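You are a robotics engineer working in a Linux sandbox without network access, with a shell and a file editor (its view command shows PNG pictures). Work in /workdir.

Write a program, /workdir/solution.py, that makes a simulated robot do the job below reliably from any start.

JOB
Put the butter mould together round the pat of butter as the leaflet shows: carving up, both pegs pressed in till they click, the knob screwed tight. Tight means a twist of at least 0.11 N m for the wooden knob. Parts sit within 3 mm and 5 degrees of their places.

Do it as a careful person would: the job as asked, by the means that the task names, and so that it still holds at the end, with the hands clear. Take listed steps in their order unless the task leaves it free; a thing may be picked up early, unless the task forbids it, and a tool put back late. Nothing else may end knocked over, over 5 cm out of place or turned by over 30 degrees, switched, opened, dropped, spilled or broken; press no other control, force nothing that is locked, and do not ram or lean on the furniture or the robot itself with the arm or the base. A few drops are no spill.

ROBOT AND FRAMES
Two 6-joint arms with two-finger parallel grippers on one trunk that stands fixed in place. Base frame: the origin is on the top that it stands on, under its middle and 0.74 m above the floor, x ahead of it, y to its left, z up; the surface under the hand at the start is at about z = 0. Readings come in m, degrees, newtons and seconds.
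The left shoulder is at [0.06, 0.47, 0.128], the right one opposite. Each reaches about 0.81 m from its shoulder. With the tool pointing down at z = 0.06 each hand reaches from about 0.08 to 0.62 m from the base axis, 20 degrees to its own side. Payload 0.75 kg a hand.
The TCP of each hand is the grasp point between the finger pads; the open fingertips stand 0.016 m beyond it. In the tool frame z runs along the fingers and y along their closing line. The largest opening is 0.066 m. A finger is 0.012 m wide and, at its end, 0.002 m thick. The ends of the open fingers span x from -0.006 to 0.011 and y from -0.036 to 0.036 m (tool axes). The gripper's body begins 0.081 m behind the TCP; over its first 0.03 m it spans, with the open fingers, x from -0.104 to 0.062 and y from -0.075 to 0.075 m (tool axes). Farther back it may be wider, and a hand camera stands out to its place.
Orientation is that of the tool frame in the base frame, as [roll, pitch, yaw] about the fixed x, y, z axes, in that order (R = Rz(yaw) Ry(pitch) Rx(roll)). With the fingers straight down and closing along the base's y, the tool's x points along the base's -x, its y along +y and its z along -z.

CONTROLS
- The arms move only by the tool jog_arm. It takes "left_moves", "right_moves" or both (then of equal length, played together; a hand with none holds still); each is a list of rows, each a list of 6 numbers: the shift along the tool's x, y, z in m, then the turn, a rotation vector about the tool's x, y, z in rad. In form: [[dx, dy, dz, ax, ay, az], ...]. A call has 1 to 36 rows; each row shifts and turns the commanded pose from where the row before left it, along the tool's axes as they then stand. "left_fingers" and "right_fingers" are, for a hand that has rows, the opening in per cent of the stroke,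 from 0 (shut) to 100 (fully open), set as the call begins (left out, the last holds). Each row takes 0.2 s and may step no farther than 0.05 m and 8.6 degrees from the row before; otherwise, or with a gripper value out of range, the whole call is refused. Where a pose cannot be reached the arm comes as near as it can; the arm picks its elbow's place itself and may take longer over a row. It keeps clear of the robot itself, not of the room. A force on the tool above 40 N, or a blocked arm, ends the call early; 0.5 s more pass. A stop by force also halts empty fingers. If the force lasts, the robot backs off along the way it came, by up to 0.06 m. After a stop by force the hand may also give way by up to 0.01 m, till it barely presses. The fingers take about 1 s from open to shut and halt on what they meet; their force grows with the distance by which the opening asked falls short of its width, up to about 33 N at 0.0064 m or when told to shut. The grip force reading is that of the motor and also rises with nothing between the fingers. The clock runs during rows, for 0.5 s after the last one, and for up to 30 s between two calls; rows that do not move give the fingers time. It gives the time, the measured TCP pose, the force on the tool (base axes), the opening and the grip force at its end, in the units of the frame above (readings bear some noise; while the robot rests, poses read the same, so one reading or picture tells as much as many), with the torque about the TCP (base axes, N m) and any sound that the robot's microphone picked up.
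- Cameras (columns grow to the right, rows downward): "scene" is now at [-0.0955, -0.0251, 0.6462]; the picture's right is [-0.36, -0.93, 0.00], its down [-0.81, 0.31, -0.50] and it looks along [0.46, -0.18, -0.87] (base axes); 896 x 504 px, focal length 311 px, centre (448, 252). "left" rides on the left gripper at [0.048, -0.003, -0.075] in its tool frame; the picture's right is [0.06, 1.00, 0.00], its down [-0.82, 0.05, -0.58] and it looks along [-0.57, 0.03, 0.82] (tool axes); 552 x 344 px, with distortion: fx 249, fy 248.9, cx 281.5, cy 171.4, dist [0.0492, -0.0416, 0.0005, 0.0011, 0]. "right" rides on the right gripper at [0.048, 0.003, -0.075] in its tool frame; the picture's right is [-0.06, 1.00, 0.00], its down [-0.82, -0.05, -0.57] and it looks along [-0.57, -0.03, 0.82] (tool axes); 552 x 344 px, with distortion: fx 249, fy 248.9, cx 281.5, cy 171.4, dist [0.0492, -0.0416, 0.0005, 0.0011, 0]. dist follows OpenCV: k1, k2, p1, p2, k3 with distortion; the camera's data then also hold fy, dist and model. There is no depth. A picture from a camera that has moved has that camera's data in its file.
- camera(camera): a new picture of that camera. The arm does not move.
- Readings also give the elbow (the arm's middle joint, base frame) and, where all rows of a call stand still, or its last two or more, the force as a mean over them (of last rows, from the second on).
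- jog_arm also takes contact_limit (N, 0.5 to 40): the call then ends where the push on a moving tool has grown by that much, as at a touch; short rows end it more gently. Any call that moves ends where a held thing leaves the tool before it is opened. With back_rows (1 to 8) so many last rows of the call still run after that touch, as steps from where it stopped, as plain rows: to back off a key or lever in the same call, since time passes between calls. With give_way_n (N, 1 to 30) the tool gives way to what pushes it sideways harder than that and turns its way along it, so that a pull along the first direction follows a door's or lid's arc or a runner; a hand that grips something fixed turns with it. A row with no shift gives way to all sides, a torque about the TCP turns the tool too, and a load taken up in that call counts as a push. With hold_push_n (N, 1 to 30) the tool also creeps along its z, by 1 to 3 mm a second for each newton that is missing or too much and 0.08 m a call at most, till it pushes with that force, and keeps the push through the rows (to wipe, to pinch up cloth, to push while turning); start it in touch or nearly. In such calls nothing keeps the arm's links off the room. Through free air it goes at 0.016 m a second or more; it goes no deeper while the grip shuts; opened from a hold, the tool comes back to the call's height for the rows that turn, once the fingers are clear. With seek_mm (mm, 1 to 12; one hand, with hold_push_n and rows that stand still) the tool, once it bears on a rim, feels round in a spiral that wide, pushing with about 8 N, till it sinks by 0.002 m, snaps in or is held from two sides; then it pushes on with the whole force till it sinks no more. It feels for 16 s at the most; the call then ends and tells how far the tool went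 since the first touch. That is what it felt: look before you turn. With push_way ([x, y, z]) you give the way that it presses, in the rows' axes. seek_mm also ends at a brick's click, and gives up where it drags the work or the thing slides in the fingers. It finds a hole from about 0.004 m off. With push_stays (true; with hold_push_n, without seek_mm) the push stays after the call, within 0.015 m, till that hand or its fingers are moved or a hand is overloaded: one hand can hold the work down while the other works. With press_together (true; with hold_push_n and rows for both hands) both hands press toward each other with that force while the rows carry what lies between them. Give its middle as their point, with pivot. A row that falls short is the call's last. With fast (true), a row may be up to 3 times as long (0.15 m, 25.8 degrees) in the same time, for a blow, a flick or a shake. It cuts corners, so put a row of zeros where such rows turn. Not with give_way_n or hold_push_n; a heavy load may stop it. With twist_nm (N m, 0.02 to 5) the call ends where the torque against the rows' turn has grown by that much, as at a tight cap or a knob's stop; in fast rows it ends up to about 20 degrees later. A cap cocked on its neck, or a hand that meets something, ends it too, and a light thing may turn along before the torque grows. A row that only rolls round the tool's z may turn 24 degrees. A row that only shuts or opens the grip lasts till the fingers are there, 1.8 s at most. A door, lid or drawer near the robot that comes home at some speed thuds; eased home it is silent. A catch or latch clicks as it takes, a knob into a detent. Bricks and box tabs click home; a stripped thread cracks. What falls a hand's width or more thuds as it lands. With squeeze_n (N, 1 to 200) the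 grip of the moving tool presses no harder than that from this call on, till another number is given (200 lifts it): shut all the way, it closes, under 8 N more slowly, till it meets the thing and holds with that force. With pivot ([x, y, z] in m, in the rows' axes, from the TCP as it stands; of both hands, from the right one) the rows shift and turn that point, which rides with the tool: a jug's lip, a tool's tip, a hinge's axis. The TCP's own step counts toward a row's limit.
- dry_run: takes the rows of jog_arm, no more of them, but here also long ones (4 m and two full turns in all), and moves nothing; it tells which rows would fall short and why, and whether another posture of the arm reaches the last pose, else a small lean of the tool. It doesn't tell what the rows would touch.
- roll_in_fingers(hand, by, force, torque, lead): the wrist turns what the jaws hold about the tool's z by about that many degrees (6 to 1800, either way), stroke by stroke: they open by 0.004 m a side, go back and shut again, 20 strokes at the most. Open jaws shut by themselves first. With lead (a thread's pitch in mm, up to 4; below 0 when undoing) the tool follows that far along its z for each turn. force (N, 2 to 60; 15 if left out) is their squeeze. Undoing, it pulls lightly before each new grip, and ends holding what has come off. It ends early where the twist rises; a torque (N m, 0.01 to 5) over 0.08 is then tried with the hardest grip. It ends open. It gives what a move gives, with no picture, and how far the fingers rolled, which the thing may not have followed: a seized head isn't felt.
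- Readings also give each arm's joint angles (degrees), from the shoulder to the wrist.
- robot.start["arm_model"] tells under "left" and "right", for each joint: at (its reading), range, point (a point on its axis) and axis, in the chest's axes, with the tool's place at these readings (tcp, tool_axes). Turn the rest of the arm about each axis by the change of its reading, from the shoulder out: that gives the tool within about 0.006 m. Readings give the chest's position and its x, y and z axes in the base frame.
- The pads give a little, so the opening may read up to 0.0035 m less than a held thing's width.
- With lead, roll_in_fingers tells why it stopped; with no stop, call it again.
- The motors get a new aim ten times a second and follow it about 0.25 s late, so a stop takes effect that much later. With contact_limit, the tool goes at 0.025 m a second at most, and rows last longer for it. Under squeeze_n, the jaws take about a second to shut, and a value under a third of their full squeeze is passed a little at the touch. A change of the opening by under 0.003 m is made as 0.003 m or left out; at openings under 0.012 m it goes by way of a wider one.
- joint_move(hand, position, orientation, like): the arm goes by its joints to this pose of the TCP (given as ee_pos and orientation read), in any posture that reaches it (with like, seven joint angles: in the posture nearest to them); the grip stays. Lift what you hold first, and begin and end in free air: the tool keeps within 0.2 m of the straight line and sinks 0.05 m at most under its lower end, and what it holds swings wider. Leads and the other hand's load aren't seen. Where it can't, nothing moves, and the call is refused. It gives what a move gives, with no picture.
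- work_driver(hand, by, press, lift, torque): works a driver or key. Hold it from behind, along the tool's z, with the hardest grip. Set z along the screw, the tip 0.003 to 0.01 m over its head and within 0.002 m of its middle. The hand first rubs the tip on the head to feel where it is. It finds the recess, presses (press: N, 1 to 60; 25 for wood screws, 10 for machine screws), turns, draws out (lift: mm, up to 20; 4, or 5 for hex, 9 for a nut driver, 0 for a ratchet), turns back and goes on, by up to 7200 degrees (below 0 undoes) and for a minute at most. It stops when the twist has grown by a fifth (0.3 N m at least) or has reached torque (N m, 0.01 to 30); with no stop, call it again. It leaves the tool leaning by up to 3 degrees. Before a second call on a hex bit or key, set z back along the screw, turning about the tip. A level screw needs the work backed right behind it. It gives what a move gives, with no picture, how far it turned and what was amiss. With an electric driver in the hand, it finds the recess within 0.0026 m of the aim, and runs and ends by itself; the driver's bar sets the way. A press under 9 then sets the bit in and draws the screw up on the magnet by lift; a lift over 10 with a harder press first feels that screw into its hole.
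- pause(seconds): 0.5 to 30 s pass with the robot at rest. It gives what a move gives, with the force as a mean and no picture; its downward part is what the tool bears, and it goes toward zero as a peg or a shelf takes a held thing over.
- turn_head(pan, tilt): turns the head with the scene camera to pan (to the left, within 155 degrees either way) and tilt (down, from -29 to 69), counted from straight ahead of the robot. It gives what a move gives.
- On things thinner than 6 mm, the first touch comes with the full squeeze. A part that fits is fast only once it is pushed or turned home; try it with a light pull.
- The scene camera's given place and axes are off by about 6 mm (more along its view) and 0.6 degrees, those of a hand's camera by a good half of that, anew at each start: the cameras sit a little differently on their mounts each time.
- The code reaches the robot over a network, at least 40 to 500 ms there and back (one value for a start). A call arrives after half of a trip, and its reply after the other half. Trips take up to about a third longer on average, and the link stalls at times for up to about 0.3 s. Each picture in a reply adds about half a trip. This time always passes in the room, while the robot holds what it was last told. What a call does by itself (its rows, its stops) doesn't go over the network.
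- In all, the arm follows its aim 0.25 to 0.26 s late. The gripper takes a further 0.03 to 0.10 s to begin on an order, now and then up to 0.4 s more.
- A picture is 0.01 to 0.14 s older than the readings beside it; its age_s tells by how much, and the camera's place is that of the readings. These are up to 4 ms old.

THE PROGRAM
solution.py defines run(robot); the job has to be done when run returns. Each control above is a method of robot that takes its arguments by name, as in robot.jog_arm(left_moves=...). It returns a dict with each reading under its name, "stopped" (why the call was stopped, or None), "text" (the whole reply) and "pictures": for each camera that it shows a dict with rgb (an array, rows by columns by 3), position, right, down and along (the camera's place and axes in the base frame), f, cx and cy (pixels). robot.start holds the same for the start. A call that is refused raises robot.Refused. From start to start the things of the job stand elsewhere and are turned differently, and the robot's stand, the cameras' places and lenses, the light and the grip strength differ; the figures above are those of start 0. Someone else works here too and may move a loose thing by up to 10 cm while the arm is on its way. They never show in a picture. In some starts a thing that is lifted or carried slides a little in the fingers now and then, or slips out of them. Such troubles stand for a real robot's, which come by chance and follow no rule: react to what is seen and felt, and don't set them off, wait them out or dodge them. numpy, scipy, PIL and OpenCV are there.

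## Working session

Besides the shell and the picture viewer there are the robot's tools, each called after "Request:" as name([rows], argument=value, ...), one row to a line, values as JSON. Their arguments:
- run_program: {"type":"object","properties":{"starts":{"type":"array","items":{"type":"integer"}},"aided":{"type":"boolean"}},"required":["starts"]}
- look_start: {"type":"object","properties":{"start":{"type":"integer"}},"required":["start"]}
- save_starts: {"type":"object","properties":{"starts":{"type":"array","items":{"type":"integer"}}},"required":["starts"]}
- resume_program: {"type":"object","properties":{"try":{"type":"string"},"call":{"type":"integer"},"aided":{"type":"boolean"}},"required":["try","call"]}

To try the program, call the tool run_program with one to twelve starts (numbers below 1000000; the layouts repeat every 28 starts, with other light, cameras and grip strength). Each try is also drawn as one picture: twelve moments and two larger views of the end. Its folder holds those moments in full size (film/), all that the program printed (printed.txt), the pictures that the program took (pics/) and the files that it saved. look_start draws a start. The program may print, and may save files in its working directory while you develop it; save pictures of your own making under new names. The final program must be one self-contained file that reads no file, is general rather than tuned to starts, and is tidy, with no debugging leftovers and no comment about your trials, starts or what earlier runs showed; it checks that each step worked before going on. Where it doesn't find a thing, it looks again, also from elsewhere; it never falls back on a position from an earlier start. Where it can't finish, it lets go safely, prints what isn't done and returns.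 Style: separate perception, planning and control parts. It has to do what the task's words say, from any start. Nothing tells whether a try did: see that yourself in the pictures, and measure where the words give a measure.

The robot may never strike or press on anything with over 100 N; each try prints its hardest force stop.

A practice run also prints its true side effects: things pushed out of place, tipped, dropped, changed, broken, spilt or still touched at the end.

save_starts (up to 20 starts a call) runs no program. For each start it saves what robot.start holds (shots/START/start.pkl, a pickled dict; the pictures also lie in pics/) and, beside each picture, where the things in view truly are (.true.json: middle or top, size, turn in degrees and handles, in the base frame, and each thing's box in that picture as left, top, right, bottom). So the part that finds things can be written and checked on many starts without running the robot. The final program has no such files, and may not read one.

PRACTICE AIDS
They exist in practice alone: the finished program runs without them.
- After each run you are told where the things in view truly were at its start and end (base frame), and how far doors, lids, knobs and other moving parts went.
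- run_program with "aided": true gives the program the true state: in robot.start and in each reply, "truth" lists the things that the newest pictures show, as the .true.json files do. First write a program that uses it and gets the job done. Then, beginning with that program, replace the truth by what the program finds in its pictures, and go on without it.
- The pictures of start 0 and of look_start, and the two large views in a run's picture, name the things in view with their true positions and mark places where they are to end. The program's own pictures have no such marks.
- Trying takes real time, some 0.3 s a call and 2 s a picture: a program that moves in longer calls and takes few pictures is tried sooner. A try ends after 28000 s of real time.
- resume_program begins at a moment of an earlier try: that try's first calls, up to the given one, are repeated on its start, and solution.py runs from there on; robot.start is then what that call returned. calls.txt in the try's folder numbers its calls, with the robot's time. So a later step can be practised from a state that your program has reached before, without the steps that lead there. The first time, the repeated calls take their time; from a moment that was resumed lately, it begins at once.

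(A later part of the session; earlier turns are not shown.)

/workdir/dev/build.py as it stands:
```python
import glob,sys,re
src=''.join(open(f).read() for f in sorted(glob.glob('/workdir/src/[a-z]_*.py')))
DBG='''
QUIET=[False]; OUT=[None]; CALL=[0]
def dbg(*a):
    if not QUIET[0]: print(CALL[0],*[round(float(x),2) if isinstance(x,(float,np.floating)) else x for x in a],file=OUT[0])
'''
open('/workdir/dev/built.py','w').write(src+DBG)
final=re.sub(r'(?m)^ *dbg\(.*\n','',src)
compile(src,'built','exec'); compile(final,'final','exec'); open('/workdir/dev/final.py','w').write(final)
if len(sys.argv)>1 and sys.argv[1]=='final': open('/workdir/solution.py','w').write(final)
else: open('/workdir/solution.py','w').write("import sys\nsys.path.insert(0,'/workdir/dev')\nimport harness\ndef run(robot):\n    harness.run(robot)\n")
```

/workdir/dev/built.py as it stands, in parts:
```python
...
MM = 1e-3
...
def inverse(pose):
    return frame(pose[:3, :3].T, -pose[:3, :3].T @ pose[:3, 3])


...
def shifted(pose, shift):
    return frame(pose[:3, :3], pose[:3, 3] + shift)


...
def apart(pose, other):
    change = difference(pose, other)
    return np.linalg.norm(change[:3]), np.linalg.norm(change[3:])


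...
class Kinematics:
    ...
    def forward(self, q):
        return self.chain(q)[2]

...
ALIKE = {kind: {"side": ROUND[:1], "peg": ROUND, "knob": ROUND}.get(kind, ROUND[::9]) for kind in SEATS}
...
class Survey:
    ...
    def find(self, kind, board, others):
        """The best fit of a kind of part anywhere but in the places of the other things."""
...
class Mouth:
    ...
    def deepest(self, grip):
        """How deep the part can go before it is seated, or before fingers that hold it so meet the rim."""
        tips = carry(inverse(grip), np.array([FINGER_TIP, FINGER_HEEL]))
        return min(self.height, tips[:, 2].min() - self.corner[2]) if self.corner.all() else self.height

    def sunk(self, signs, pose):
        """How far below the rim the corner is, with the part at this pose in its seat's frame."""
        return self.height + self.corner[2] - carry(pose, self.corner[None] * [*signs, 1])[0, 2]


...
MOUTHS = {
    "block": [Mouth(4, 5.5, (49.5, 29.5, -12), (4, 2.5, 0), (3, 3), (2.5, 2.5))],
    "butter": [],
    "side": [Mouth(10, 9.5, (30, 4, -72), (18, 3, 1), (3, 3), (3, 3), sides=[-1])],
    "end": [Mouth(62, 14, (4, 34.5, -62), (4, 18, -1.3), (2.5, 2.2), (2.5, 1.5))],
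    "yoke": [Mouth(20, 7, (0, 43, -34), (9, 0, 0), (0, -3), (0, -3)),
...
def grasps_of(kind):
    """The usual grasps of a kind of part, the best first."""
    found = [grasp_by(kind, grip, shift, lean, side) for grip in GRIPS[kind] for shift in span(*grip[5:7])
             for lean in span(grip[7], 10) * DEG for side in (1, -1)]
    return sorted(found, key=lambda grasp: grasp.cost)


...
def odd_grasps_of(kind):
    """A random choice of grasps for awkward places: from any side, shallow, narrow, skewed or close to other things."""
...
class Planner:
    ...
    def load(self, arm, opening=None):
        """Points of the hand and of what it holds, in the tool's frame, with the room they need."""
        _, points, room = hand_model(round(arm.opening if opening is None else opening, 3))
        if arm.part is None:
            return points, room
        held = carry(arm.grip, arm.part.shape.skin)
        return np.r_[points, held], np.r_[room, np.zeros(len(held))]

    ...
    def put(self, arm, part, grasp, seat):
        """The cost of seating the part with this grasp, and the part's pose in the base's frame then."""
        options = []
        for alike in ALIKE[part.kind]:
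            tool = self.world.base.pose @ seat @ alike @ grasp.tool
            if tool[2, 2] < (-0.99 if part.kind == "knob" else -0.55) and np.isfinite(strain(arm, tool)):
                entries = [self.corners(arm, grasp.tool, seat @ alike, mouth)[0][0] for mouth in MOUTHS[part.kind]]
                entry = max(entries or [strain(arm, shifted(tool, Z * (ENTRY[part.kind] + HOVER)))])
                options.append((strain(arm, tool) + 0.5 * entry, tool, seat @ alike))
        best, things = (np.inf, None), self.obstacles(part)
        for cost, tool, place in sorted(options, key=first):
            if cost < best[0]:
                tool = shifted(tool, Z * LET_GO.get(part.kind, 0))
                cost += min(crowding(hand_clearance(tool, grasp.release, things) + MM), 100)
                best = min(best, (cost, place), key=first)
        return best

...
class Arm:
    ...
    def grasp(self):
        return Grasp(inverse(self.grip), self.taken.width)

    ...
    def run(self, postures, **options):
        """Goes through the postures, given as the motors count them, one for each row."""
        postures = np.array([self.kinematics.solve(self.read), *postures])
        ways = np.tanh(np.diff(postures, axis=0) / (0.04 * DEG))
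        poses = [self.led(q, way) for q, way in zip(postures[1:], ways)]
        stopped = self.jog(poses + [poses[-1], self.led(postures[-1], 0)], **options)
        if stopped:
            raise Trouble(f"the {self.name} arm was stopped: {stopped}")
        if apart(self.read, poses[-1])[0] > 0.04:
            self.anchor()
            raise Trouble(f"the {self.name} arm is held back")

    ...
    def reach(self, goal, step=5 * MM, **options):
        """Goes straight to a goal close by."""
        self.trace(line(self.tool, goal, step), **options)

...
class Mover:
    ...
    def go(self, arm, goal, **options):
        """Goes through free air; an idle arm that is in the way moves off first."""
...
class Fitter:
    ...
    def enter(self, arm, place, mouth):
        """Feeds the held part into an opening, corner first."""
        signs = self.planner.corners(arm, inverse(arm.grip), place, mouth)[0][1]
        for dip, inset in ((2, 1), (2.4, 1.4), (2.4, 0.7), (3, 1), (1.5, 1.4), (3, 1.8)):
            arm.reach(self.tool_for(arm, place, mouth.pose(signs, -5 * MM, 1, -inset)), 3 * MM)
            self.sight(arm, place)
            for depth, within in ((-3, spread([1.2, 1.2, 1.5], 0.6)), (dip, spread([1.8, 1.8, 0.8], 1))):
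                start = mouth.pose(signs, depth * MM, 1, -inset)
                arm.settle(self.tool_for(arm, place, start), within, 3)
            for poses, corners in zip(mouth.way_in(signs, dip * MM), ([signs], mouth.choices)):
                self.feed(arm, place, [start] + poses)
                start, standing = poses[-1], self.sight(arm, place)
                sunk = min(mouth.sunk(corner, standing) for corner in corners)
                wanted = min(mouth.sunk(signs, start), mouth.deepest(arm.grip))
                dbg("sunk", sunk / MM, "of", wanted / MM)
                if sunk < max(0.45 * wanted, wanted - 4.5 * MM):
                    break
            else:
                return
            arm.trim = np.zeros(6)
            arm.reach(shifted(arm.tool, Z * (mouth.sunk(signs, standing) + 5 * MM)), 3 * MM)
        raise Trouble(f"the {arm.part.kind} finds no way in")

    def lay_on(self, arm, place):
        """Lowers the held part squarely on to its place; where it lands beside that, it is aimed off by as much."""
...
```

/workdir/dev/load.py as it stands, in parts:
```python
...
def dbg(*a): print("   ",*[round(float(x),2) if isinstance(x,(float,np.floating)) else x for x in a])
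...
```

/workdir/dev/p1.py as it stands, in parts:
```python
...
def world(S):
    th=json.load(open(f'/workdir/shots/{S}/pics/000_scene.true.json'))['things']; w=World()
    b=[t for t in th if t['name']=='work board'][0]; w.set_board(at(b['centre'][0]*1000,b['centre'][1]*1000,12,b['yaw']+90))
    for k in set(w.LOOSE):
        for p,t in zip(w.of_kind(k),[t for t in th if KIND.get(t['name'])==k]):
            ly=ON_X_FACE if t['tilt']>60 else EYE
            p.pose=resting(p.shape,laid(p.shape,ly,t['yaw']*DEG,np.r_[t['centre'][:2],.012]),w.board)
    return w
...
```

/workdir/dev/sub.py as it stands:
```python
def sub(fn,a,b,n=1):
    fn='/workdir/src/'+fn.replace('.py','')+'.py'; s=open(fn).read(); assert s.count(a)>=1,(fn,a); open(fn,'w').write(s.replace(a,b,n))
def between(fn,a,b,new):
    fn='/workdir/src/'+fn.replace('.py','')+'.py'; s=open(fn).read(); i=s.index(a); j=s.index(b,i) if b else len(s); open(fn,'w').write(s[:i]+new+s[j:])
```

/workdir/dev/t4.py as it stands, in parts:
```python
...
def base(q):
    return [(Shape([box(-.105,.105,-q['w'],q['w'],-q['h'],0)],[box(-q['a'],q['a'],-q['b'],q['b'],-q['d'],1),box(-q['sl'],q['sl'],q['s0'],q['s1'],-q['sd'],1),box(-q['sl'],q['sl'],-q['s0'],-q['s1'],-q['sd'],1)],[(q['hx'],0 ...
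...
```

```bash
cd /workdir && python /tmp/t10.py 060_start164 53 60 99; cat > /tmp/t18.py <<'EOF'
import glob,re,collections
import numpy as np
rows=collections.defaultdict(list)
for f in sorted(glob.glob('/workdir/runs/05[8-9]*/dbg.txt')+glob.glob('/workdir/runs/06*/dbg.txt')):
    kind=None
    for l in open(f):
        w=l.split()
        if len(w)>2 and w[1]=='ROUTE': kind=w[2]
        if len(w)>4 and w[1]=='held': rows[kind].append([float(x) for x in l[l.find('[')+1:l.find(']')].split()])
np.set_printoptions(precision=2,suppress=True)
for k,v in rows.items():
    v=np.array(v); print(k,len(v),'mean',v.mean(0),'sd',v.std(0),'min z',np.sort(v[:,2])[:3],'max z',np.sort(v[:,2])[-3:])
EOF
python /tmp/t18.py; sed -n 1,194p src/e_observer.py
```

```text
53 left 7 {} None err [-0.99 -0.44  0.16  0.78  1.44 -0.14]
   cmd [-63. -16. 149.  25.  49.  25.] reached [-64. -16. 149.  25.  49.  26.] [63.6, -15.7, 0.0, 149.5, -25.3, 49.1, -25.5] [-1.83  2.4  -2.53  0.63  0.45 -0.2 ]
    
55 left 5 {} None err [-0.99 -0.44  0.16  0.78  1.44 -0.14]
   cmd [-62. -14. 150.  27.  46.  24.] reached [-62. -14. 150.  27.  46.  24.] [62.3, -13.5, 0.0, 150.5, -27.1, 45.9, -24.1] [-0.76  2.76 -2.13  0.67  0.33  0.07]
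    
56 left 3 {} None err [-0.99 -0.44  0.16  0.78  1.44 -0.14]
   cmd [-62. -14. 150.  27.  46.  24.] reached [-63. -14. 151.  27.  45.  23.] [62.7, -13.6, 0.0, 150.8, -27.1, 45.6, -23.4] [-1.97  2.15 -2.99  0.43  0.28  0.26]
    
57 left 3 {} None err [-0.99 -0.44  0.16  0.78  1.44 -0.14]
   cmd [-62. -14. 150.  27.  46.  24.] reached [-62. -14. 151.  27.  46.  24.] [62.1, -13.6, 0.0, 150.8, -26.9, 45.6, -24.4] [-1.43  3.1  -3.18  0.55  0.51  0.21]
    
58 left 1 {'squeeze_n': 200, 'left_fingers': 0.0} None err [-0.99 -0.44  0.16  0.78  1.44 -0.14]
   cmd [-62. -14. 150.  27.  46.  24.] reached [-62. -14. 151.  27.  46.  24.] [62.1, -13.6, 0.0, 150.8, -26.9, 45.6, -24.4] [-1.43  3.   -3.08  0.55  0.51  0.21]
    
59 left 8 {} None err [-0.99 -0.44  0.16  0.78  1.44 -0.14]
   cmd [-62. -19. 148.  24.  52.  29.] reached [-62. -18. 148.  24.  52.  29.] [62.1, -18.2, 0.0, 148.5, -24.1, 52.0, -28.8] [-2.01  2.57 -4.08  0.76  0.51 -0.13]
    
block 39 mean [-0.05  0.19 -0.17 -0.01 -0.07  0.  ] sd [0.4  0.61 0.47 0.17 0.14 0.12] min z [-2.74 -0.62 -0.44] max z [0.27 0.48 0.56]
butter 39 mean [-2.97  0.18  2.97 -0.03 -0.53  0.01] sd [1.55 0.52 0.93 0.36 0.9  0.36] min z [1.28 1.42 1.55] max z [4.31 4.58 4.94]
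side 80 mean [ 0.32 -0.03 -0.65 -0.01  0.3   0.12] sd [1.25 0.65 1.76 0.26 0.83 0.24] min z [-5.29 -3.69 -3.51] max z [2.1  3.01 6.08]
end 78 mean [ 0.01  0.09 -0.04  0.01  0.13 -0.15] sd [0.82 0.58 2.37 0.26 2.57 0.32] min z [-7.7  -3.97 -3.42] max z [5.03 5.34 5.41]
yoke 96 mean [ 0.08  0.01 -0.32  0.03  0.07  0.02] sd [0.59 0.43 0.63 0.2  0.46 0.19] min z [-3.54 -1.62 -1.52] max z [0.62 0.72 0.88]
peg 72 mean [ 0.41  0.15 -0.9  -0.02 -0.86 -0.05] sd [0.6  0.53 0.79 0.34 0.49 0.18] min z [-2.9  -2.69 -2.07] max z [0.68 0.88 2.16]
plate 41 mean [ 0.14  0.09 -0.12  0.   -0.05  0.01] sd [0.43 0.57 0.27 0.25 0.31 0.14] min z [-0.77 -0.68 -0.53] max z [0.22 0.48 0.58]
knob 66 mean [-0.03 -0.04  0.1   0.16  0.18 -0.02] sd [0.34 0.37 1.05 0.28 0.47 0.12] min z [-0.89 -0.82 -0.8 ] max z [0.87 0.9  7.87]


class Observer:
    """Keeps the world up to date from the cameras' pictures."""

    # The least merit of a part found in a survey; the least quality of a fit that is believed, of one that shows
    # its thing to be there, and of one that does so where nothing else is expected.
    FOUND, SEEN, GLIMPSED, TRACED = 0.6, 0.55, 0.4, 0.3

    # The least quality of a fit of the mould whose boards stand square.
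    SQUARE = 0.5

    def __init__(self, world, arms):
        self.world, self.arms = world, arms

    def hands(self, looker, but=None):
        """The other hand and the held parts, as things that hide others from an arm's camera."""
        return ([hand_at(arm.tool, arm.opening) for arm in self.arms if arm is not looker]
                + [(arm.part.shape, arm.tool @ arm.grip) for arm in self.arms if arm.part not in (None, but)])

    # ---- the whole table

    def scene(self, data):
        """A survey of the scene camera's picture, with the camera's pose set right by the work board."""
        picture = Picture(data)
        survey = Survey(picture)
        seen = survey.board().pose
        if self.world.board is None:
            self.world.set_board(seen)
        picture.pose = self.world.board @ inverse(seen) @ picture.pose
        return survey

    def confirmed(self, survey, part):
        """Whether the part is where it was, or at least hidden there."""
        others = self.world.things(part)
        if survey.picture.in_sight(carry(part.pose, part.shape.core), others).mean() < 0.5:
            return True
        fit = survey.near(part.shape, part.pose, survey.likeness(part.kind, others), others)
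        dbg("confirm", part.kind, fit.quality, difference(fit.pose, part.pose) / spread(1, 1))
        return fit.quality > self.FOUND and apart(fit.pose, part.pose)[0] < 6 * MM

    def take_stock(self, survey):
        """Confirms where the loose parts lie, and looks for those that are not there."""
        world, base = self.world, self.world.base.pose
        missing = [part for part in world.loose()
                   if part.pose is None or part.doubts > 1 or not self.confirmed(survey, part)]
        for part in missing:
            if part.propped and part.doubts == 1 and part.pose is not None:
                part.lose(part.pose)
            part.pose = None
        for part in [part for part in missing if part.doubts < 2]:
            fit = survey.find(part.kind, world.board, world.things())
            dbg("find", part.kind, fit.quality, fit.pose is not None and difference(fit.pose, np.eye(4)) / spread(1, 1))
            if fit.quality > self.FOUND:
                part.pose, part.propped = fit.pose, False
        if world.base in missing and base is not None:
            found = base if world.base.pose is None else world.base.pose
            world.move_base(min(found, found @ at(0, 0, 0, 180), key=lambda pose: apart(pose, base)[1]))

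    def hint(self, survey, part):
        """The likeliest spot for a lost part, of those where it has not yet been sought, and some poses to try."""
        world = self.world
        survey.mark_new(part, world.things())
        guess, spot = survey.find(part.kind, world.board, world.things()).pose, survey.newest_spot(part)
        if part.backdrop is None and not part.sought and guess is not None:
            spot = guess[:3, 3]
        part.sought.append(spot)
        dbg("hint", part.kind, spot / MM)
        seeds = [guess, part.last, part.backdrop and part.backdrop.pose] + world.props(part.kind)
        return spot, [pose for pose in seeds if pose is not None and np.linalg.norm(pose[:2, 3] - spot[:2]) < 0.09]

    def search(self, part, spot, seeds, scene, pictures):
        """Finds a lost part in the pictures of a spot."""
        fit = Search(part.kind, spot, scene, pictures, self.world.things(), self.world.props(part.kind)).best(seeds)
        dbg("FOUND", part.kind, fit.quality, fit.pose[:3, 3] / MM, fit.pose[2, :3])
        if fit.quality > self.GLIMPSED:
            part.pose, part.propped, part.doubts, part.sought = fit.pose, True, 0, []

    def calibration_view(self, arm, surveyed):
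        """Looks at the base and learns from it how the arm's readings are off."""
        world, calibration = self.world, arm.calibration
        picture = arm.look()
        grid = pose_grid(world.base.pose, [span(0.048, 0.004)] * 2 + [span(0.012, 0.012)],
                         np.outer(span(9 * DEG, 3 * DEG), Z))
        fit = best_fit(picture, world.base.shape, grid, weights(spread(20, 5)), world.things(world.base), 3, 5)
        dbg("calibrate", arm.name, fit.quality, difference(fit.pose, world.base.pose) / spread(1, 1))
        if fit.quality > 0.7 and len(calibration.views) > 1 and apart(fit.pose, world.base.pose)[0] > 0.02:
            raise Trouble("the base is not where it was")
        if fit.quality > 0.5:
            calibration.board_redness = picture.board_redness(world.board, world.things())
            calibration.views.append((arm.read, inverse(picture.pose) @ fit.pose))
            world.base.pose = fit_joints([each.calibration for each in self.arms], surveyed)

    # ---- one part

    def spot(self, arm, part, reach, guesses=None):
        """Measures a part that should lie within `reach` of where it was last seen."""
        picture, fits, step = arm.look(), [], max(1.5 * MM, reach / 8)
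        twist = [0] if part.shape.profile is not None else span(reach / MM * 0.5 * DEG, step / MM * DEG)
        others = self.world.things(part) + self.hands(arm, part)
        for guess in guesses or [part.pose]:
            grid = pose_grid(guess, [span(reach, step)] * 2 + [span(4 * MM * bool(part.holder), 2 * MM)],
                             np.outer(twist, Z))
            fits.append(best_fit(picture, part.shape, grid, weights(spread([8, 8, 3], [1.5, 1.5, 6])), others,
                                 step / MM))
        fit = max(fits, key=lambda f: f.quality)
        dbg("spot", part.kind, fit.quality, fit.count, difference(fit.pose, part.pose) / spread(1, 1))
        if fit.quality < self.TRACED:
            part.doubts, part.last = part.doubts + 1, part.pose
            part.seat = part.seat if part.doubts < 3 else None
            raise Trouble(f"the {part.kind} is not where it was")
        part.pose = fit.pose

    def in_hand(self, arm, slack=3 * MM):
        """Measures how the held part sits in the fingers."""
        picture = arm.look()
        fit = fit_held(picture, arm.part.shape, arm.tool, arm.centred_grip(), slack,
                       self.world.things() + self.hands(arm, arm.part))
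        dbg("held", fit.quality, fit.count, difference(inverse(arm.tool) @ fit.pose, arm.grip) / spread(1, 1))
        if fit.quality > self.SEEN:
            arm.grip = inverse(arm.tool) @ fit.pose

    # ---- a part and the mould

    def fit_mould(self, picture, others):
        mould, members = self.world.mould()
        wide = 3 if self.world.base.doubts else 1
        grid = pose_grid(self.world.base.pose, [span(wide * 8 * MM, 2 * MM)] * 2 + [span(3 * MM, 3 * MM)],
                         np.outer(span(wide * 2 * DEG, DEG), Z))
        return best_fit(picture, mould, grid, weights(spread([5, 5, 3], [1, 1, 2])),
                        self.world.things(*members) + others, 2)

    def combine(self, part, pose, prior, fits):
        """Moves the base to where both hands' cameras see it, and returns the part's pose then.

        `fits` holds the mould's and the part's fit for each camera, that of the working hand first.
        """
        dbg("fits", *[f"{fit.quality:.2f}/{fit.count}" for pair in fits for fit in pair])
        self.world.base.doubts = int(max(mould.quality for mould, _ in fits) < self.GLIMPSED)
        if self.world.base.doubts:
            raise Trouble("the mould is not to be seen where it should be")
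        if max(fit.quality for _, fit in fits) < self.SEEN:
            raise Trouble(f"the {part.kind} is not to be seen where it should be")
        base, pose = fuse([levelled(self.world.base.pose, BASE_TOP), pose],
                          [weights(spread([5, 5, 2], [0.7, 0.7, 2])), prior],
                          list(zip(fits, (spread(0.01, 0.01), spread(3, 0.7)))))
        dbg("base", difference(base, self.world.base.pose) / spread(1, 1))
        self.world.move_base(base)
        return pose

    def sight(self, arm, watcher, slack=3 * MM):
        """Measures the held part against the mould."""
        part, pictures, fits = arm.part, [arm.look(), watcher.look()], []
        tool, grip = arm.tool, arm.centred_grip()
        for picture, hand in zip(pictures, ([], [hand_at(tool, arm.opening)])):
            fits.append([self.fit_mould(picture, hand + [(part.shape, tool @ grip)]),
                         fit_held(picture, part.shape, tool, grip, slack + 2 * MM * len(hand),
                                  self.world.things() + hand)])
        if part.kind == "knob" and fits[0][1].quality > self.SEEN:
            fits[1][1] = Fit(None)
        prior = grip_prior(tool, tool @ grip, spread([4, 0.5, 4], [0.7, 6, 0.7]))
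        grip = inverse(tool) @ self.combine(part, tool @ grip, prior, fits)
        dbg("grip", difference(grip, arm.grip) / spread(1, 1))
        arm.grip = grip

    def inspect(self, arm, watcher, part, place):
        """The measured pose of a part that should be at a place in the mould."""
        world, fits = self.world, []
        for looker in (arm, watcher):
            picture, hands = looker.look(), self.hands(looker)
            mould = self.fit_mould(picture, hands + [(part.shape, world.base.pose @ place)])
            base = mould.pose if mould.quality > self.SEEN else world.base.pose
            grid = pose_grid(base @ place, [span(3 * MM, 1.5 * MM)] * 2 + [span(6 * MM, 1.5 * MM) + 3 * MM])
            fits.append([mould, best_fit(picture, part.shape, grid, weights(spread([2, 2, 3], 2)),
                                         world.things(part) + hands)])
        pose = self.combine(part, world.base.pose @ place, weights(spread([2, 2, 4], 2)), fits)
        if max(mould.quality for mould, _ in fits) < self.SQUARE:
            raise Trouble("the mould's boards stand askew")
        return pose

    def risen(self, part, height):
        """Whether a seated part shows better so far above its seat than in it."""
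        gains = []
        for arm in self.arms:
            picture, hands = arm.look(), self.hands(arm)
            mould = self.fit_mould(picture, hands + [(part.shape, shifted(part.pose, Z * height))])
            seat = (mould.pose if mould.quality > self.GLIMPSED else self.world.base.pose) @ part.seat
            picture.warm = None
            low, high = (best_fit(picture, part.shape, pose_grid(pose, [span(1.5 * MM, 1.5 * MM)] * 3),
                                  weights(spread(1, 1.5)), self.world.things(part) + hands)
                         for pose in (seat, shifted(seat, Z * height)))
            gains.append(high.quality - low.quality)
        dbg("risen", *gains)
        return max(gains) > 0.1
```

```bash
cd /workdir && cp -r src /tmp/src_bak_060 && python - <<'EOF'
exec(open('/workdir/dev/sub.py').read())
sub('f_planning','''        return min(self.height, tips[:, 2].min() - self.corner[2]) if self.corner.all() else self.height
''','''        return min(self.height, tips[:, 2].min() - self.corner[2]) if self.corner.all() else self.height

    def admits(self, grip):
        """Whether a part that is held so goes in far enough to stay in when it is let go."""
        return self.deepest(grip) > 1.5 * MM
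''')
sub('f_planning','''        options = []
        for alike in ALIKE[part.kind]:
            tool = self.world.base.pose @ seat @ alike @ grasp.tool
''','''        options = []
        for alike in ALIKE[part.kind] if all(mouth.admits(inverse(grasp.tool)) for mouth in MOUTHS[part.kind]) else ():
            tool = self.world.base.pose @ seat @ alike @ grasp.tool
''')
sub('h_job','''            arm.reach(shifted(arm.tool, Z * (mouth.sunk(signs, standing) + 5 * MM)), 3 * MM)
''','''            arm.reach(shifted(arm.tool, Z * (mouth.sunk(signs, standing) + 5 * MM)), 3 * MM)
            if not mouth.admits(arm.grip):
                break
''')
sub('g_arm','''apart(self.read, poses[-1])[0] > 0.04:''','''apart(self.read, self.kinematics.forward(postures[-1]))[0] > 0.03:''')
EOF
python dev/build.py && python dev/lint.py; cat dev/exp.py; python - <<'EOF'
exec(open('/workdir/dev/load.py').read())
import built
for k in ('block','side','end','yoke','plate'):
    for name,gs in (('usual',built.grasps_of(k)),('odd',built.odd_grasps_of(k))):
        d=np.array([min(m.deepest(built.inverse(g.tool)) for m in built.MOUTHS[k]) for g in gs])/1e-3
        print(k,name,len(gs),(d>1.5).mean().round(2),d.min().round(1))
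EOF
```

```text
undefined set()
unused set()
long [] 2663
from built import *
import built,harness,time,pickle
from harness import save
S=spread(1,1)
RESUME=None
def main(job):
    if not hasattr(job,'done'):
        job.persist(job.calibrate); job.done=0; save(job,'cal')
    job.world.__dict__.setdefault('tight',False)
    while job.world.undone() and job.done<18:
        job.persist(job.step); job.done+=1; save(job,f's{job.done}')
    job.clear_hands(); print('ALL DONE')
block usual 154 1.0 2.9
block odd 5154 0.9 -1.7
side usual 130 1.0 10.0
side odd 5130 1.0 10.0
end usual 130 1.0 49.3
end odd 5130 1.0 1.7
yoke usual 366 1.0 8.0
yoke odd 5366 1.0 8.0
plate usual 154 1.0 3.4
plate odd 5154 0.9 -1.7
```

```bash
cd /workdir && cat solution.py && sed -e "s/^RESUME=None/RESUME=('060_start164','cal')/" -e "s/job.done<18/job.done<2/" dev/exp_plain.py > dev/exp.py && cat dev/exp.py && cat dev/harness.py | head -90
```

```text
import sys
sys.path.insert(0,'/workdir/dev')
import harness
def run(robot):
    harness.run(robot)
from built import *
import built,harness,time,pickle
from harness import save
S=spread(1,1)
RESUME=('060_start164','cal')
def main(job):
    if not hasattr(job,'done'):
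        job.persist(job.calibrate); job.done=0; save(job,'cal')
    job.world.__dict__.setdefault('tight',False)
    while job.world.undone() and job.done<2:
        job.persist(job.step); job.done+=1; save(job,f's{job.done}')
    job.clear_hands(); print('ALL DONE')
import pickle,time,os,traceback,importlib,io,sys,cv2,numpy as np
np.set_printoptions(precision=2,suppress=True,linewidth=200)
import built
def packed(r):
    r=dict(r)
    if r.get('pictures'): r['pictures']={k:{**d,'rgb':cv2.imencode('.png',np.asarray(d['rgb']))[1]} for k,d in r['pictures'].items()}
    return r
def unpacked(r):
    for d in (r.get('pictures') or {}).values(): d['rgb']=cv2.imdecode(d['rgb'],-1)
    return r
def read_log(run):
    f=open(run+'/log.pkl','rb'); st=unpacked(pickle.load(f)); L=[]
    try:
        while True: L.append(pickle.load(f))
    except (EOFError,pickle.UnpicklingError): return st,L
class Proxy:
    """Counts and logs the calls."""
    def __init__(s,robot,n=0):
        s.r=robot; s.n=n; s.start=robot.start; s.Refused=robot.Refused; s.clock=robot.start.get('clock',0); s.job=None; s.real=0
        s.log=open('log.pkl','wb'); pickle.dump(packed(robot.start),s.log)
    def __getattr__(s,name):
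        if name.startswith('__'): raise AttributeError(name)
        def f(**k):
            t=time.time(); r=getattr(s.r,name)(**k); s.n+=1; built.CALL[0]=s.n; s.clock=r.get('clock',s.clock); s.real+=time.time()-t
            s.last=r; s.dt=time.time()-t
            if r.get('stopped') or r.get('heard'): built.dbg('EVENT',name,r.get('stopped'),r.get('heard'))
            pickle.dump((s.n,name,k,packed(r),snapshot(s.job) if name=='camera' else None),s.log); s.log.flush(); return r
        return f
def bare(d):
    p=built.Picture.__new__(built.Picture); p.__dict__.update(d); p.clear=cv2.imdecode(d['clear'],-1); return p
def nothing(): return None
def bare_backdrop(png,bits,pose):
    b=built.Backdrop.__new__(built.Backdrop); b.light=(cv2.imdecode(png,-1).astype(np.float32)/250)**2; b.pose=pose; b.covered=np.unpackbits(bits).reshape(b.light.shape[:2]); return b
class P(pickle.Pickler):
    full=False
    def persistent_id(s,o):
        if isinstance(o,Proxy): return 'robot'
        if isinstance(o,built.Shape):
            for k,v in built.SHAPES.items():
                if v is o: return k
    def reducer_override(s,o):
        if isinstance(o,built.Picture): return bare,({**{k:getattr(o,k) for k in('focal','centre','distortion','pose')},'clear':cv2.imencode('.png',o.clear)[1]},)
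        if isinstance(o,built.Backdrop): return (bare_backdrop,(cv2.imencode('.png',(o.light**.5*250).round().astype(np.uint8))[1],np.packbits(o.covered),o.pose)) if s.full else (nothing,())
        return NotImplemented
class U(pickle.Unpickler):
    robot=None
    def persistent_load(s,k): return s.robot if k=='robot' else built.SHAPES[k]
def snapshot(job,full=False):
    b=io.BytesIO(); p=P(b); p.full=full; p.dump(job); return b.getvalue()
def restore(data,robot=None):
    u=U(io.BytesIO(data)); u.robot=robot; return u.load()
def save(job,name):
    pickle.dump((job.robot.n,snapshot(job,True)),open(f'ck_{name}.pkl','wb')); built.dbg(f'[ck {name} call {job.robot.n} t={job.robot.clock:.0f} real {time.time()-T0:.0f} robot {job.robot.real:.0f} cpu {time.process_time():.0f}]')
def run(robot):
    global T0; T0=time.time()
    import exp
    p=Proxy(robot); built.OUT[0]=open('dbg.txt','w',buffering=1)
    if exp.RESUME:
        p.n,data=pickle.load(open(f'/workdir/runs/{exp.RESUME[0]}/ck_{exp.RESUME[1]}.pkl','rb')); job=restore(data,p)
    else: job=built.Job(p)
    p.job=job
    try: exp.main(job)
    except BaseException as e:
        traceback.print_exc(file=built.OUT[0]); print('EXC',repr(e),[f'{f.name}:{f.lineno}' for f in traceback.extract_tb(e.__traceback__)[2:]])
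    finally:
        save(job,'last'); print(f'[last call {p.n} real {time.time()-T0:.0f}]')
```

Request:
resume_program(try="060_start164", call=44)

```text
start 164: the program ran to its end; ended at 1274 s after 525 calls; force stops 0; side effects: none; picture: runs/061_start164/film.png
truly, at the start (base frame, m): butter mould base middle [0.315, 0.09, 0.022], turned -90.0 degrees; carved print block middle [0.217, 0.341, 0.016], turned -107.0 degrees; butter pat middle [0.528, 0.037, 0.032], turned 80.0 degrees; grooved side board middle [0.423, -0.145, 0.052], turned -90.0 degrees; grooved side board middle [0.487, -0.145, 0.052], turned -90.0 degrees; end board middle [0.295, -0.071, 0.043], turned -90.0 degrees; end board middle [0.295, -0.119, 0.043], turned -90.0 degrees; clamp yoke middle [0.191, 0.006, 0.017], turned 172.0 degrees; clamp yoke middle [0.28, -0.351, 0.008], turned 94.0 degrees; press plate middle [0.48, 0.29, 0.022], turned -90.0 degrees; locking peg middle [0.465, 0.118, 0.06], turned -90.0 degrees; locking peg middle [0.465, 0.062, 0.06], turned -90.0 degrees; wooden knob middle [0.358, 0.481, 0.028], turned 157.0 degrees; work board middle [0.38, 0.09, 0.024], turned -90.0 degrees; butter mould leaflet middle [0.645, 0.36, 0.133], turned -90.0 degrees
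truly, at the end (base frame, m): butter mould base middle [0.317, 0.089, 0.022], turned -90.0 degrees; carved print block middle [0.317, 0.089, 0.034], turned 90.0 degrees; butter pat middle [0.318, 0.087, 0.06], turned 90.0 degrees; grooved side board middle [0.423, -0.145, 0.052], turned -90.0 degrees; grooved side board middle [0.487, -0.145, 0.052], turned -90.0 degrees; end board middle [0.295, -0.074, 0.043], turned -90.0 degrees; end board middle [0.295, -0.119, 0.043], turned -90.0 degrees; clamp yoke middle [0.191, 0.006, 0.017], turned 172.0 degrees; clamp yoke middle [0.28, -0.351, 0.008], turned 94.0 degrees; press plate middle [0.48, 0.29, 0.022], turned -90.0 degrees; locking peg middle [0.465, 0.118, 0.06], turned -90.0 degrees; locking peg middle [0.465, 0.062, 0.06], turned -90.0 degrees; wooden knob middle [0.358, 0.481, 0.028], turned 157.0 degrees; work board middle [0.38, 0.09, 0.024], turned -90.0 degrees; butter mould leaflet middle [0.645, 0.36, 0.133], turned -90.0 degrees
Mishap: the block finds no way in.
Mishap: the block does not sit in its place.
Mishap: the fingers did not close on the block as they should.
Mishap: the fingers did not close on the block as they should.
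Mishap: the fingers did not close on the block as they should.
Mishap: the butter cannot be gripped as planned.
Mishap: the butter cannot be gripped as planned.
Mishap: the butter cannot be gripped as planned.
Mishap: the butter cannot be gripped as planned.
Mishap: the butter cannot be gripped as planned.
Mishap: the butter does not sit in its place.
Mishap: the butter does not sit in its place.
Mishap: the butter does not sit in its place.
Mishap: the butter does not sit in its place.
EXC Trouble('too many mishaps') ['persist:2675']
[last call 569 real 689]
```

```bash
cd /workdir && grep -v -E "settle|anchored|fuse|polished|confirm (plate|yoke|knob)" runs/061_start164/dbg.txt | cut -c1-170 | head -230
```

```text
46 confirm base 1.24 [ 0.07 -0.09  0.35  0.23  0.2  -0.02]
46 confirm butter 1.41 [-0.17 -0.27 -0.09  0.32 -0.41  0.14]
46 confirm block 1.31 [ 0.26  0.19 -0.04 -0.15 -0.01 -0.06]
46 ROUTE block 1.87 left -0.98 False
49 spot block 0.88 263 [-5.41 -7.06 -1.26  2.39 -2.39  0.77]
52 spot block 0.98 141 [ 2.48 -0.36 -0.1   0.01  0.38 -0.06]
54 spot block 0.94 142 [-0.39  0.08  0.44  0.08  0.14  0.01]
58 shut 57.5 miss [ 0.14 -0.17  0.17  0.13  0.03 -0.28]
60 held 0.91 122 [ 1.83  0.19 -2.47 -0.2  -0.07 -0.16]
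62 watch 13 2.09
66 fits 0.93/129 0.94/122 0.91/393 0.79/157
66 base [-0.33 -0.63 -0.65 -0.05 -0.13 -0.08]
66 grip [ 0.51  0.01 -0.78  0.26  0.    0.06]
66 stands [-2.89 -3.36 22.75 -3.58  2.34 -0.22]
69 fits 0.92/158 0.96/122 0.90/341 0.73/172
69 base [-0.19 -0.14  0.22 -0.01 -0.07 -0.01]
69 grip [ 0.14 -0.   -0.2  -0.15 -0.09 -0.06]
69 stands [-3.76  1.3  10.12  4.12  2.49 -0.12]
78 fits 0.88/207 0.95/121 0.90/340 0.74/173
78 base [ 0.19  0.15  0.14 -0.02 -0.   -0.01]
78 grip [-0.13 -0.    0.26 -0.06 -0.2   0.01]
78 stands [-3.18  0.73  3.11  3.25  2.57 -0.41]
78 sunk 4.76 of 1.79
81 fits 0.94/182 0.94/121 0.91/336 0.73/184
81 base [ 0.15 -0.03 -0.11  0.01 -0.02  0.03]
81 grip [ 0.13  0.01 -0.09  0.05 -1.03  0.11]
81 stands [-3.17  1.03  2.7   0.25  1.53 -0.91]
81 sunk -0.15 of 1.56
85 fits 0.85/208 0.95/121 0.91/338 0.78/170
85 base [-0.   -0.1   0.28  0.01  0.05  0.1 ]
85 grip [ 0.07 -0.03 -0.09 -0.07 -0.01 -0.03]
85 stands [-3.67  3.11  9.39  4.07  2.   -0.29]
91 fits 0.88/200 0.94/121 0.91/336 0.74/180
91 base [ 0.04  0.2  -0.17 -0.05 -0.02  0.  ]
91 grip [-0.13  0.04  0.26 -0.03 -0.17 -0.  ]
91 stands [-2.33  0.72  3.15  3.42  2.42 -0.44]
91 sunk 4.67 of 1.73
94 fits 0.90/191 0.93/121 0.91/335 0.73/186
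94 base [ 0.39 -0.26 -0.19  0.04  0.01  0.03]
94 grip [ 0.14  0.02 -0.13  0.07 -0.47  0.05]
94 stands [-2.73  1.09  2.96  0.13  0.91 -0.53]
94 sunk 0.2 of 1.53
98 fits 0.91/155 0.94/121 0.90/337 0.74/168
98 base [-0.16 -0.19  0.06  0.01 -0.01 -0.02]
98 grip [ 0.09 -0.05 -0.13 -0.04 -0.18  0.03]
98 stands [-2.49  0.24 10.85  4.16  2.72 -0.02]
106 fits 0.87/201 0.94/121 0.91/336 0.74/180
106 base [ 0.05  0.14  0.1  -0.04  0.01  0.03]
106 grip [-0.12  0.01  0.25 -0.1  -0.29  0.03]
106 stands [-2.76  0.75  2.95  3.25  2.52 -0.58]
106 sunk 4.88 of 1.61
109 fits 0.90/193 0.93/121 0.91/335 0.70/178
109 base [ 0.13 -0.21 -0.24  0.03  0.04 -0.02]
109 grip [ 0.27 -0.   -0.25  0.01 -1.02  0.09]
109 stands [-2.82  1.09  3.    0.2   1.55 -1.06]
109 sunk -0.43 of 1.2
110 MISHAP the block finds no way in
114 ROUTE block 24.39 left -0.97 right -0.64 False
117 held 0.91 121 [-0.48  0.03  0.79  0.05 -0.14  0.1 ]
120 spot block 0.43 195 [-1.21  2.78  0.25  0.1  -0.04  0.26]
123 spot block 0.3 186 [-0.57 -0.84  1.13 -0.17  0.12 -0.07]
125 shut 57.5 miss [ 0.54  0.54 -0.13 -0.05 -0.16 -0.19]
131 held 0.63 138 [-0.14 -0.45  0.87  0.61  0.01  0.3 ]
133 watch 67 1.21
137 fits 0.61/234 0.80/155 0.92/267 0.87/193
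137 base [ 0.91  0.3   0.53 -0.68  0.22 -0.26]
137 grip [14.2  -0.67 -3.68 -0.58 13.61  0.03]
137 stands [ 15.19  -2.71  16.08  -4.19 -15.48   0.99]
140 fits 0.73/243 0.63/153 0.85/245 0.36/184
140 base [-0.3  -0.87 -0.71 -0.26  0.36  0.1 ]
140 grip [-0.07 -1.07  3.95 -1.15  1.44 -0.41]
140 stands [-2.85 -1.43 12.16 -3.57 -3.58  1.42]
148 fits 0.93/115 0.61/153 0.78/280 0.54/181
148 base [ 0.09 -0.21  0.09 -0.01  0.02 -0.02]
148 grip [-0.77  0.28  1.68  0.63 -0.02  0.29]
148 stands [-4.79  1.96  2.78 -3.15 -1.96 -0.55]
148 sunk 4.52 of 3.85
151 fits 0.79/95 0.86/109 0.76/327 0.56/178
151 base [ 0.23 -0.61  0.23  0.   -0.   -0.18]
151 grip [-2.43  1.71  5.24 -0.13  0.13 -0.14]
151 stands [-7.72 -0.8   1.2   0.09  0.16  0.39]
151 sunk 2.62 of 4.0
156 fits 0.88/154 0.53/121 0.90/342 0.87/209
156 base [-0.97  0.37 -0.65 -0.    0.1   0.34]
156 SEATED block [ 1.87  0.23  1.36 -0.12 -2.3  -0.88] [2.37 0.99 3.4 ]
160 fits 0.92/318 0.81/191 0.89/351 0.87/209
160 base [ 0.46  1.43  1.22  0.84 -0.58  0.08]
160 SEATED block [ 2.86  0.02  1.76 -0.1  -2.31 -0.75] [3.3  0.67 3.8 ]
160 MISHAP the block does not sit in its place
169 confirm base 1.11 [-0.03  0.32  0.44 -0.12 -0.21 -0.21]
169 confirm butter 1.41 [-0.11 -0.28 -0.09  0.32 -0.42  0.11]
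169 ROUTE block 1.78 left -1.00 False
172 spot block 0.94 188 [-0.44  0.32 -2.71  0.32 -0.18  0.07]
175 spot block 0.98 142 [ 0.08  0.53  1.28 -0.05  0.29  0.04]
177 spot block 0.97 143 [-0.18 -0.17 -0.18  0.02 -0.18 -0.02]
179 shut 62.9 miss [ 0.3   0.62  0.23  0.03 -0.02 -0.25]
180 MISHAP the fingers did not close on the block as they should
187 confirm base 1.1 [ 0.09  0.28  0.52 -0.27 -0.33 -0.32]
187 confirm butter 1.42 [-0.18 -0.3  -0.09  0.32 -0.41  0.06]
187 confirm block 0.55 [ 2.32  1.43  0.01 -0.   -0.01  0.49]
187 hint block [305.  95.  40.]
208 align 0.86 139 [ 1.24 -1.62  0.09  0.25  0.24 -0.01]
208 align 0.84 294 [ 3.41  1.61 -0.37 -0.02  0.59 -0.23]
208 align 0.81 391 [-1.14  0.49 -0.05  0.18 -0.09 -0.05]
208 align 0.69 156 [ 2.19 -3.21 -1.07  0.6   0.2   0.21]
208 align 0.85 374 [ 0.2   1.37  1.28  0.01 -0.26 -0.46]
208 search [0.13 0.12 0.12 0.12 0.11 0.11 0.11 0.11]
208 search [0.19 0.18 0.17 0.17 0.17 0.16 0.16 0.16]
208 search [0.2  0.19 0.18 0.18 0.18 0.17 0.1  0.1 ]
208 merits [0.82 0.79 0.79 0.81 0.82 0.79 0.79 0.81 0.82 0.79 0.79 0.81] [0.18 0.1  0.1  0.18 0.18 0.09 0.08 0.17 0.19 0.1  0.09 0.2 ]
208 FOUND block 0.81 [307.56  90.13  41.48] [ 0.04 -0.    1.  ]
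208 ROUTE block 2.26 left -1.00 False
211 spot block 0.83 188 [-1.07  0.46 -0.14 -0.34 -0.41 -0.06]
214 spot block 0.97 143 [ 0.18 -1.33 -0.72  0.29  0.34  0.08]
216 spot block 0.98 143 [ 0.15  0.02 -0.07  0.1   0.23 -0.06]
219 shut 62.9 miss [-0.24 -0.59  0.2  -0.04 -0.02  0.05]
220 MISHAP the fingers did not close on the block as they should
227 confirm base 1.11 [ 0.44  0.15  0.48 -0.06 -0.35 -0.26]
227 confirm butter 1.41 [-0.16 -0.27 -0.09  0.34 -0.42  0.08]
227 confirm block 0.57 [ 2.11  1.5   0.07 -0.02 -0.08  0.84]
227 hint block [305.  95.  40.]
248 align 0.85 140 [ 0.74 -1.38  0.15  0.24  0.18  0.  ]
248 align 0.85 294 [ 3.26  1.62 -0.71 -0.03  0.59 -0.16]
248 align 0.84 386 [-0.54  0.91  0.36  0.16 -0.   -0.11]
248 align 0.69 156 [ 2.58 -2.83 -0.75  0.55  0.24  0.19]
248 align 0.86 372 [ 0.12  1.15  1.54  0.02 -0.24 -0.43]
248 search [0.12 0.11 0.11 0.11 0.11 0.11 0.11 0.1 ]
248 search [0.17 0.17 0.17 0.16 0.16 0.15 0.15 0.12]
248 search [0.18 0.18 0.17 0.17 0.15 0.1  0.09 0.07]
248 merits [0.82 0.8  0.8  0.82 0.83 0.54 0.63 0.46 0.83 0.61 0.61 0.82] [0.18 0.1  0.09 0.17 0.17 0.05 0.06 0.06 0.18 0.06 0.07 0.15]
248 FOUND block 0.82 [308.21  90.03  41.43] [-0.04  0.    1.  ]
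248 ROUTE block 4.57 left -1.00 False
251 spot block 0.8 188 [-0.64 -0.52 -0.61 -0.09 -0.27 -0.05]
254 spot block 0.98 143 [-0.12 -0.33 -0.44  0.1   0.27  0.04]
256 spot block 0.98 143 [-0.13 -0.08  0.26 -0.01  0.04 -0.05]
260 shut 62.9 miss [ 0.28 -0.1   0.39 -0.03 -0.04 -0.11]
261 MISHAP the fingers did not close on the block as they should
268 confirm base 1.11 [ 0.73  0.07  0.48 -0.04 -0.14 -0.24]
268 confirm butter 1.41 [-0.15 -0.29 -0.09  0.32 -0.41  0.12]
268 confirm block 0.57 [ 1.64  1.59  0.07 -0.   -0.08  0.71]
268 hint block [305.  95.  40.]
289 align 0.84 139 [ 0.65 -1.44 -0.23  0.26  0.16  0.01]
289 align 0.86 293 [ 3.09  0.93 -0.85 -0.03  0.6  -0.14]
289 align 0.83 392 [-1.    0.89  0.54  0.12 -0.02 -0.1 ]
289 align 0.69 158 [ 2.19 -2.87 -0.68  0.51  0.19  0.16]
289 align 0.87 373 [ 0.09  1.21  1.78  0.02 -0.21 -0.47]
289 search [0.11 0.11 0.1  0.1  0.1  0.1  0.09 0.09]
289 search [0.17 0.17 0.16 0.16 0.15 0.15 0.14 0.14]
289 search [0.17 0.17 0.17 0.17 0.09 0.09 0.09 0.08]
289 merits [0.82 0.82 0.82 0.82 0.82 0.81 0.77 0.82 0.42 0.6  0.52 0.49] [0.17 0.09 0.08 0.17 0.17 0.09 0.08 0.17 0.09 0.05 0.05 0.07]
289 FOUND block 0.82 [308.12  90.03  41.57] [ 0.04 -0.    1.  ]
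289 ROUTE block 4.34 left -1.00 False
292 spot block 0.92 188 [-0.63 -1.07 -2.42 -0.02 -0.46 -0.08]
295 spot block 0.98 142 [ 0.1   0.2   1.33 -0.06  0.52  0.01]
297 spot block 0.98 142 [-0.37 -0.24  0.08  0.02  0.02 -0.02]
299 shut 57.5 miss [-0.28 -0.67  0.97 -0.06  0.09 -0.09]
301 held 0.95 122 [ 1.67  0.7  -2.45 -0.27  0.08 -0.31]
303 watch 15 2.23
307 fits 0.97/133 0.96/122 0.91/393 0.78/189
307 base [ 0.64 -0.38 -0.55  0.17 -0.06 -0.2 ]
307 grip [ 0.52 -0.01 -0.85 -0.01 -0.13  0.02]
307 stands [ 1.99 -1.21 21.79 -3.67 -2.39  0.08]
310 fits 0.89/190 0.95/122 0.91/345 0.71/187
310 base [ 0.28 -0.22  0.59  0.03 -0.04  0.  ]
310 grip [ 0.05  0.01 -0.06 -0.08 -0.09 -0.01]
310 stands [-4.23 -2.84  8.72 -3.61  2.55 -0.08]
315 fits 0.89/186 0.97/122 0.91/349 0.78/185
315 base [-0.13  0.16 -0.12 -0.05 -0.03  0.05]
315 grip [ 0.01 -0.03 -0.06 -0.06  0.03  0.02]
315 stands [ 0.3   1.24  3.01 -3.16  2.04 -0.06]
315 sunk 4.35 of 1.85
318 fits 0.88/190 0.97/122 0.91/347 0.71/187
318 base [-0.07 -0.12 -0.26 -0.03 -0.07  0.  ]
318 grip [-0.02  0.01  0.03  0.14  0.16  0.  ]
318 stands [-0.78  0.34  1.59  0.32 -0.43 -0.04]
318 sunk 1.87 of 1.87
323 fits 0.88/287 0.97/142 0.92/373 0.76/241
323 base [ 0.2  -0.21  0.03  0.02 -0.03  0.02]
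323 SEATED block [-0.45  0.33  0.06 -0.06 -0.01 -0.11] [0.51 0.43 0.11]
323 DONE block
323 [ck s1 call 323 t=755 real 390 robot 287 cpu 103]
329 confirm base 1.14 [ 0.58  1.07  0.47 -0.24 -0.03 -0.19]
329 confirm butter 1.41 [-0.04 -0.19 -0.1   0.3  -0.42  0.01]
329 ROUTE butter 22.4 right -0.77 False
332 spot butter 0.81 189 [-10.52   7.67  10.22  -3.4  -13.85  -1.17]
332 MISHAP the butter cannot be gripped as planned
339 confirm base 1.15 [ 0.65  1.17  0.48 -0.14 -0.02 -0.13]
339 confirm butter 1.35 [-5.26 -7.12 -0.37  0.08  0.08  0.27]
339 find butter 1.42 [530.75  31.51  46.06  12.6    9.41  80.58]
339 ROUTE butter 24.87 right -0.77 False
342 spot butter 0.78 189 [-10.89   8.01  10.36  -3.78 -13.75  -1.88]
342 MISHAP the butter cannot be gripped as planned
349 confirm base 1.15 [ 0.61  1.05  0.43 -0.27 -0.05 -0.22]
349 confirm butter 1.35 [-4.86 -7.12 -0.36  0.03  0.1   0.2 ]
349 find butter 1.42 [530.93  31.53  46.06  12.58   9.4   80.63]
349 ROUTE butter 16.74 right -0.69 False
352 spot butter 0.9 188 [-12.55   5.33   8.83  -3.14 -14.21  -1.56]
352 MISHAP the butter cannot be gripped as planned
359 confirm base 1.15 [ 0.66  1.08  0.4  -0.19 -0.05 -0.17]
359 confirm butter 1.35 [-2.27 -4.65 -0.34  0.26  0.05  0.77]
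363 fits 0.88/387 0.91/186 0.00/0 0.00/0
363 base [ 0.62  0.62 -0.22  0.02  0.12 -0.02]
363 SEATED block [-0.68  0.   -0.88  0.2  -0.1  -0.14] [0.76 0.13 1.06]
367 confirm base 1.16 [ 0.31  0.49  0.46 -0.17  0.02 -0.11]
367 confirm butter 1.36 [-2.15 -4.58 -0.34  0.26  0.04  0.76]
367 ROUTE butter 13.81 right -0.77 False
370 spot butter 0.7 164 [ 0.35  5.52 -3.17  1.61 -0.02 -1.39]
370 MISHAP the butter cannot be gripped as planned
377 confirm base 1.15 [ 0.22  0.57  0.49 -0.2   0.01 -0.13]
377 confirm butter 1.39 [  0.41 -10.44  -0.27   0.54  -0.03   4.06]
377 find butter 1.4 [531.2   31.85  46.07  12.42   9.86  79.9 ]
377 ROUTE butter 20.19 right -0.68 False
380 spot butter 0.91 188 [-12.96   5.14   8.81  -2.67 -14.41  -0.84]
380 MISHAP the butter cannot be gripped as planned
387 confirm base 1.17 [ 0.39  0.44  0.39 -0.13  0.01 -0.1 ]
387 confirm butter 1.35 [-2.04 -4.79 -0.33  0.27  0.04  0.79]
387 ROUTE butter 17.82 right -0.77 False
390 spot butter 0.68 190 [ 0.74  2.68 -1.03  0.59  0.14 -0.86]
393 spot butter 0.77 153 [ 0.92 -1.87  0.98 -0.06  0.57  1.04]
395 spot butter 0.84 140 [-0.04  0.17  0.97 -0.84 -0.18 -0.42]
398 shut 52.9 miss [ 0.01 -0.01 -0.63 -0.94  0.03  2.65]
400 held 0.57 119 [-1.99 -0.28  2.82 -0.81 -0.53 -0.92]
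402 watch 66 1.21
406 fits 0.91/18 0.62/117 0.86/310 0.86/157
406 base [-0.46  6.57  1.13  0.1   0.11  0.63]
406 grip [ 0.22  0.23 -0.31  0.25  0.9  -0.3 ]
406 stands [-6.71  0.61 13.47 -0.57  1.17 -0.34]
409 fits 0.93/26 0.60/118 0.82/268 0.82/166
409 base [-0.06  0.07 -0.07 -0.13  0.04  0.05]
409 grip [-0.29  0.01  0.34  0.01 -0.1   0.16]
```

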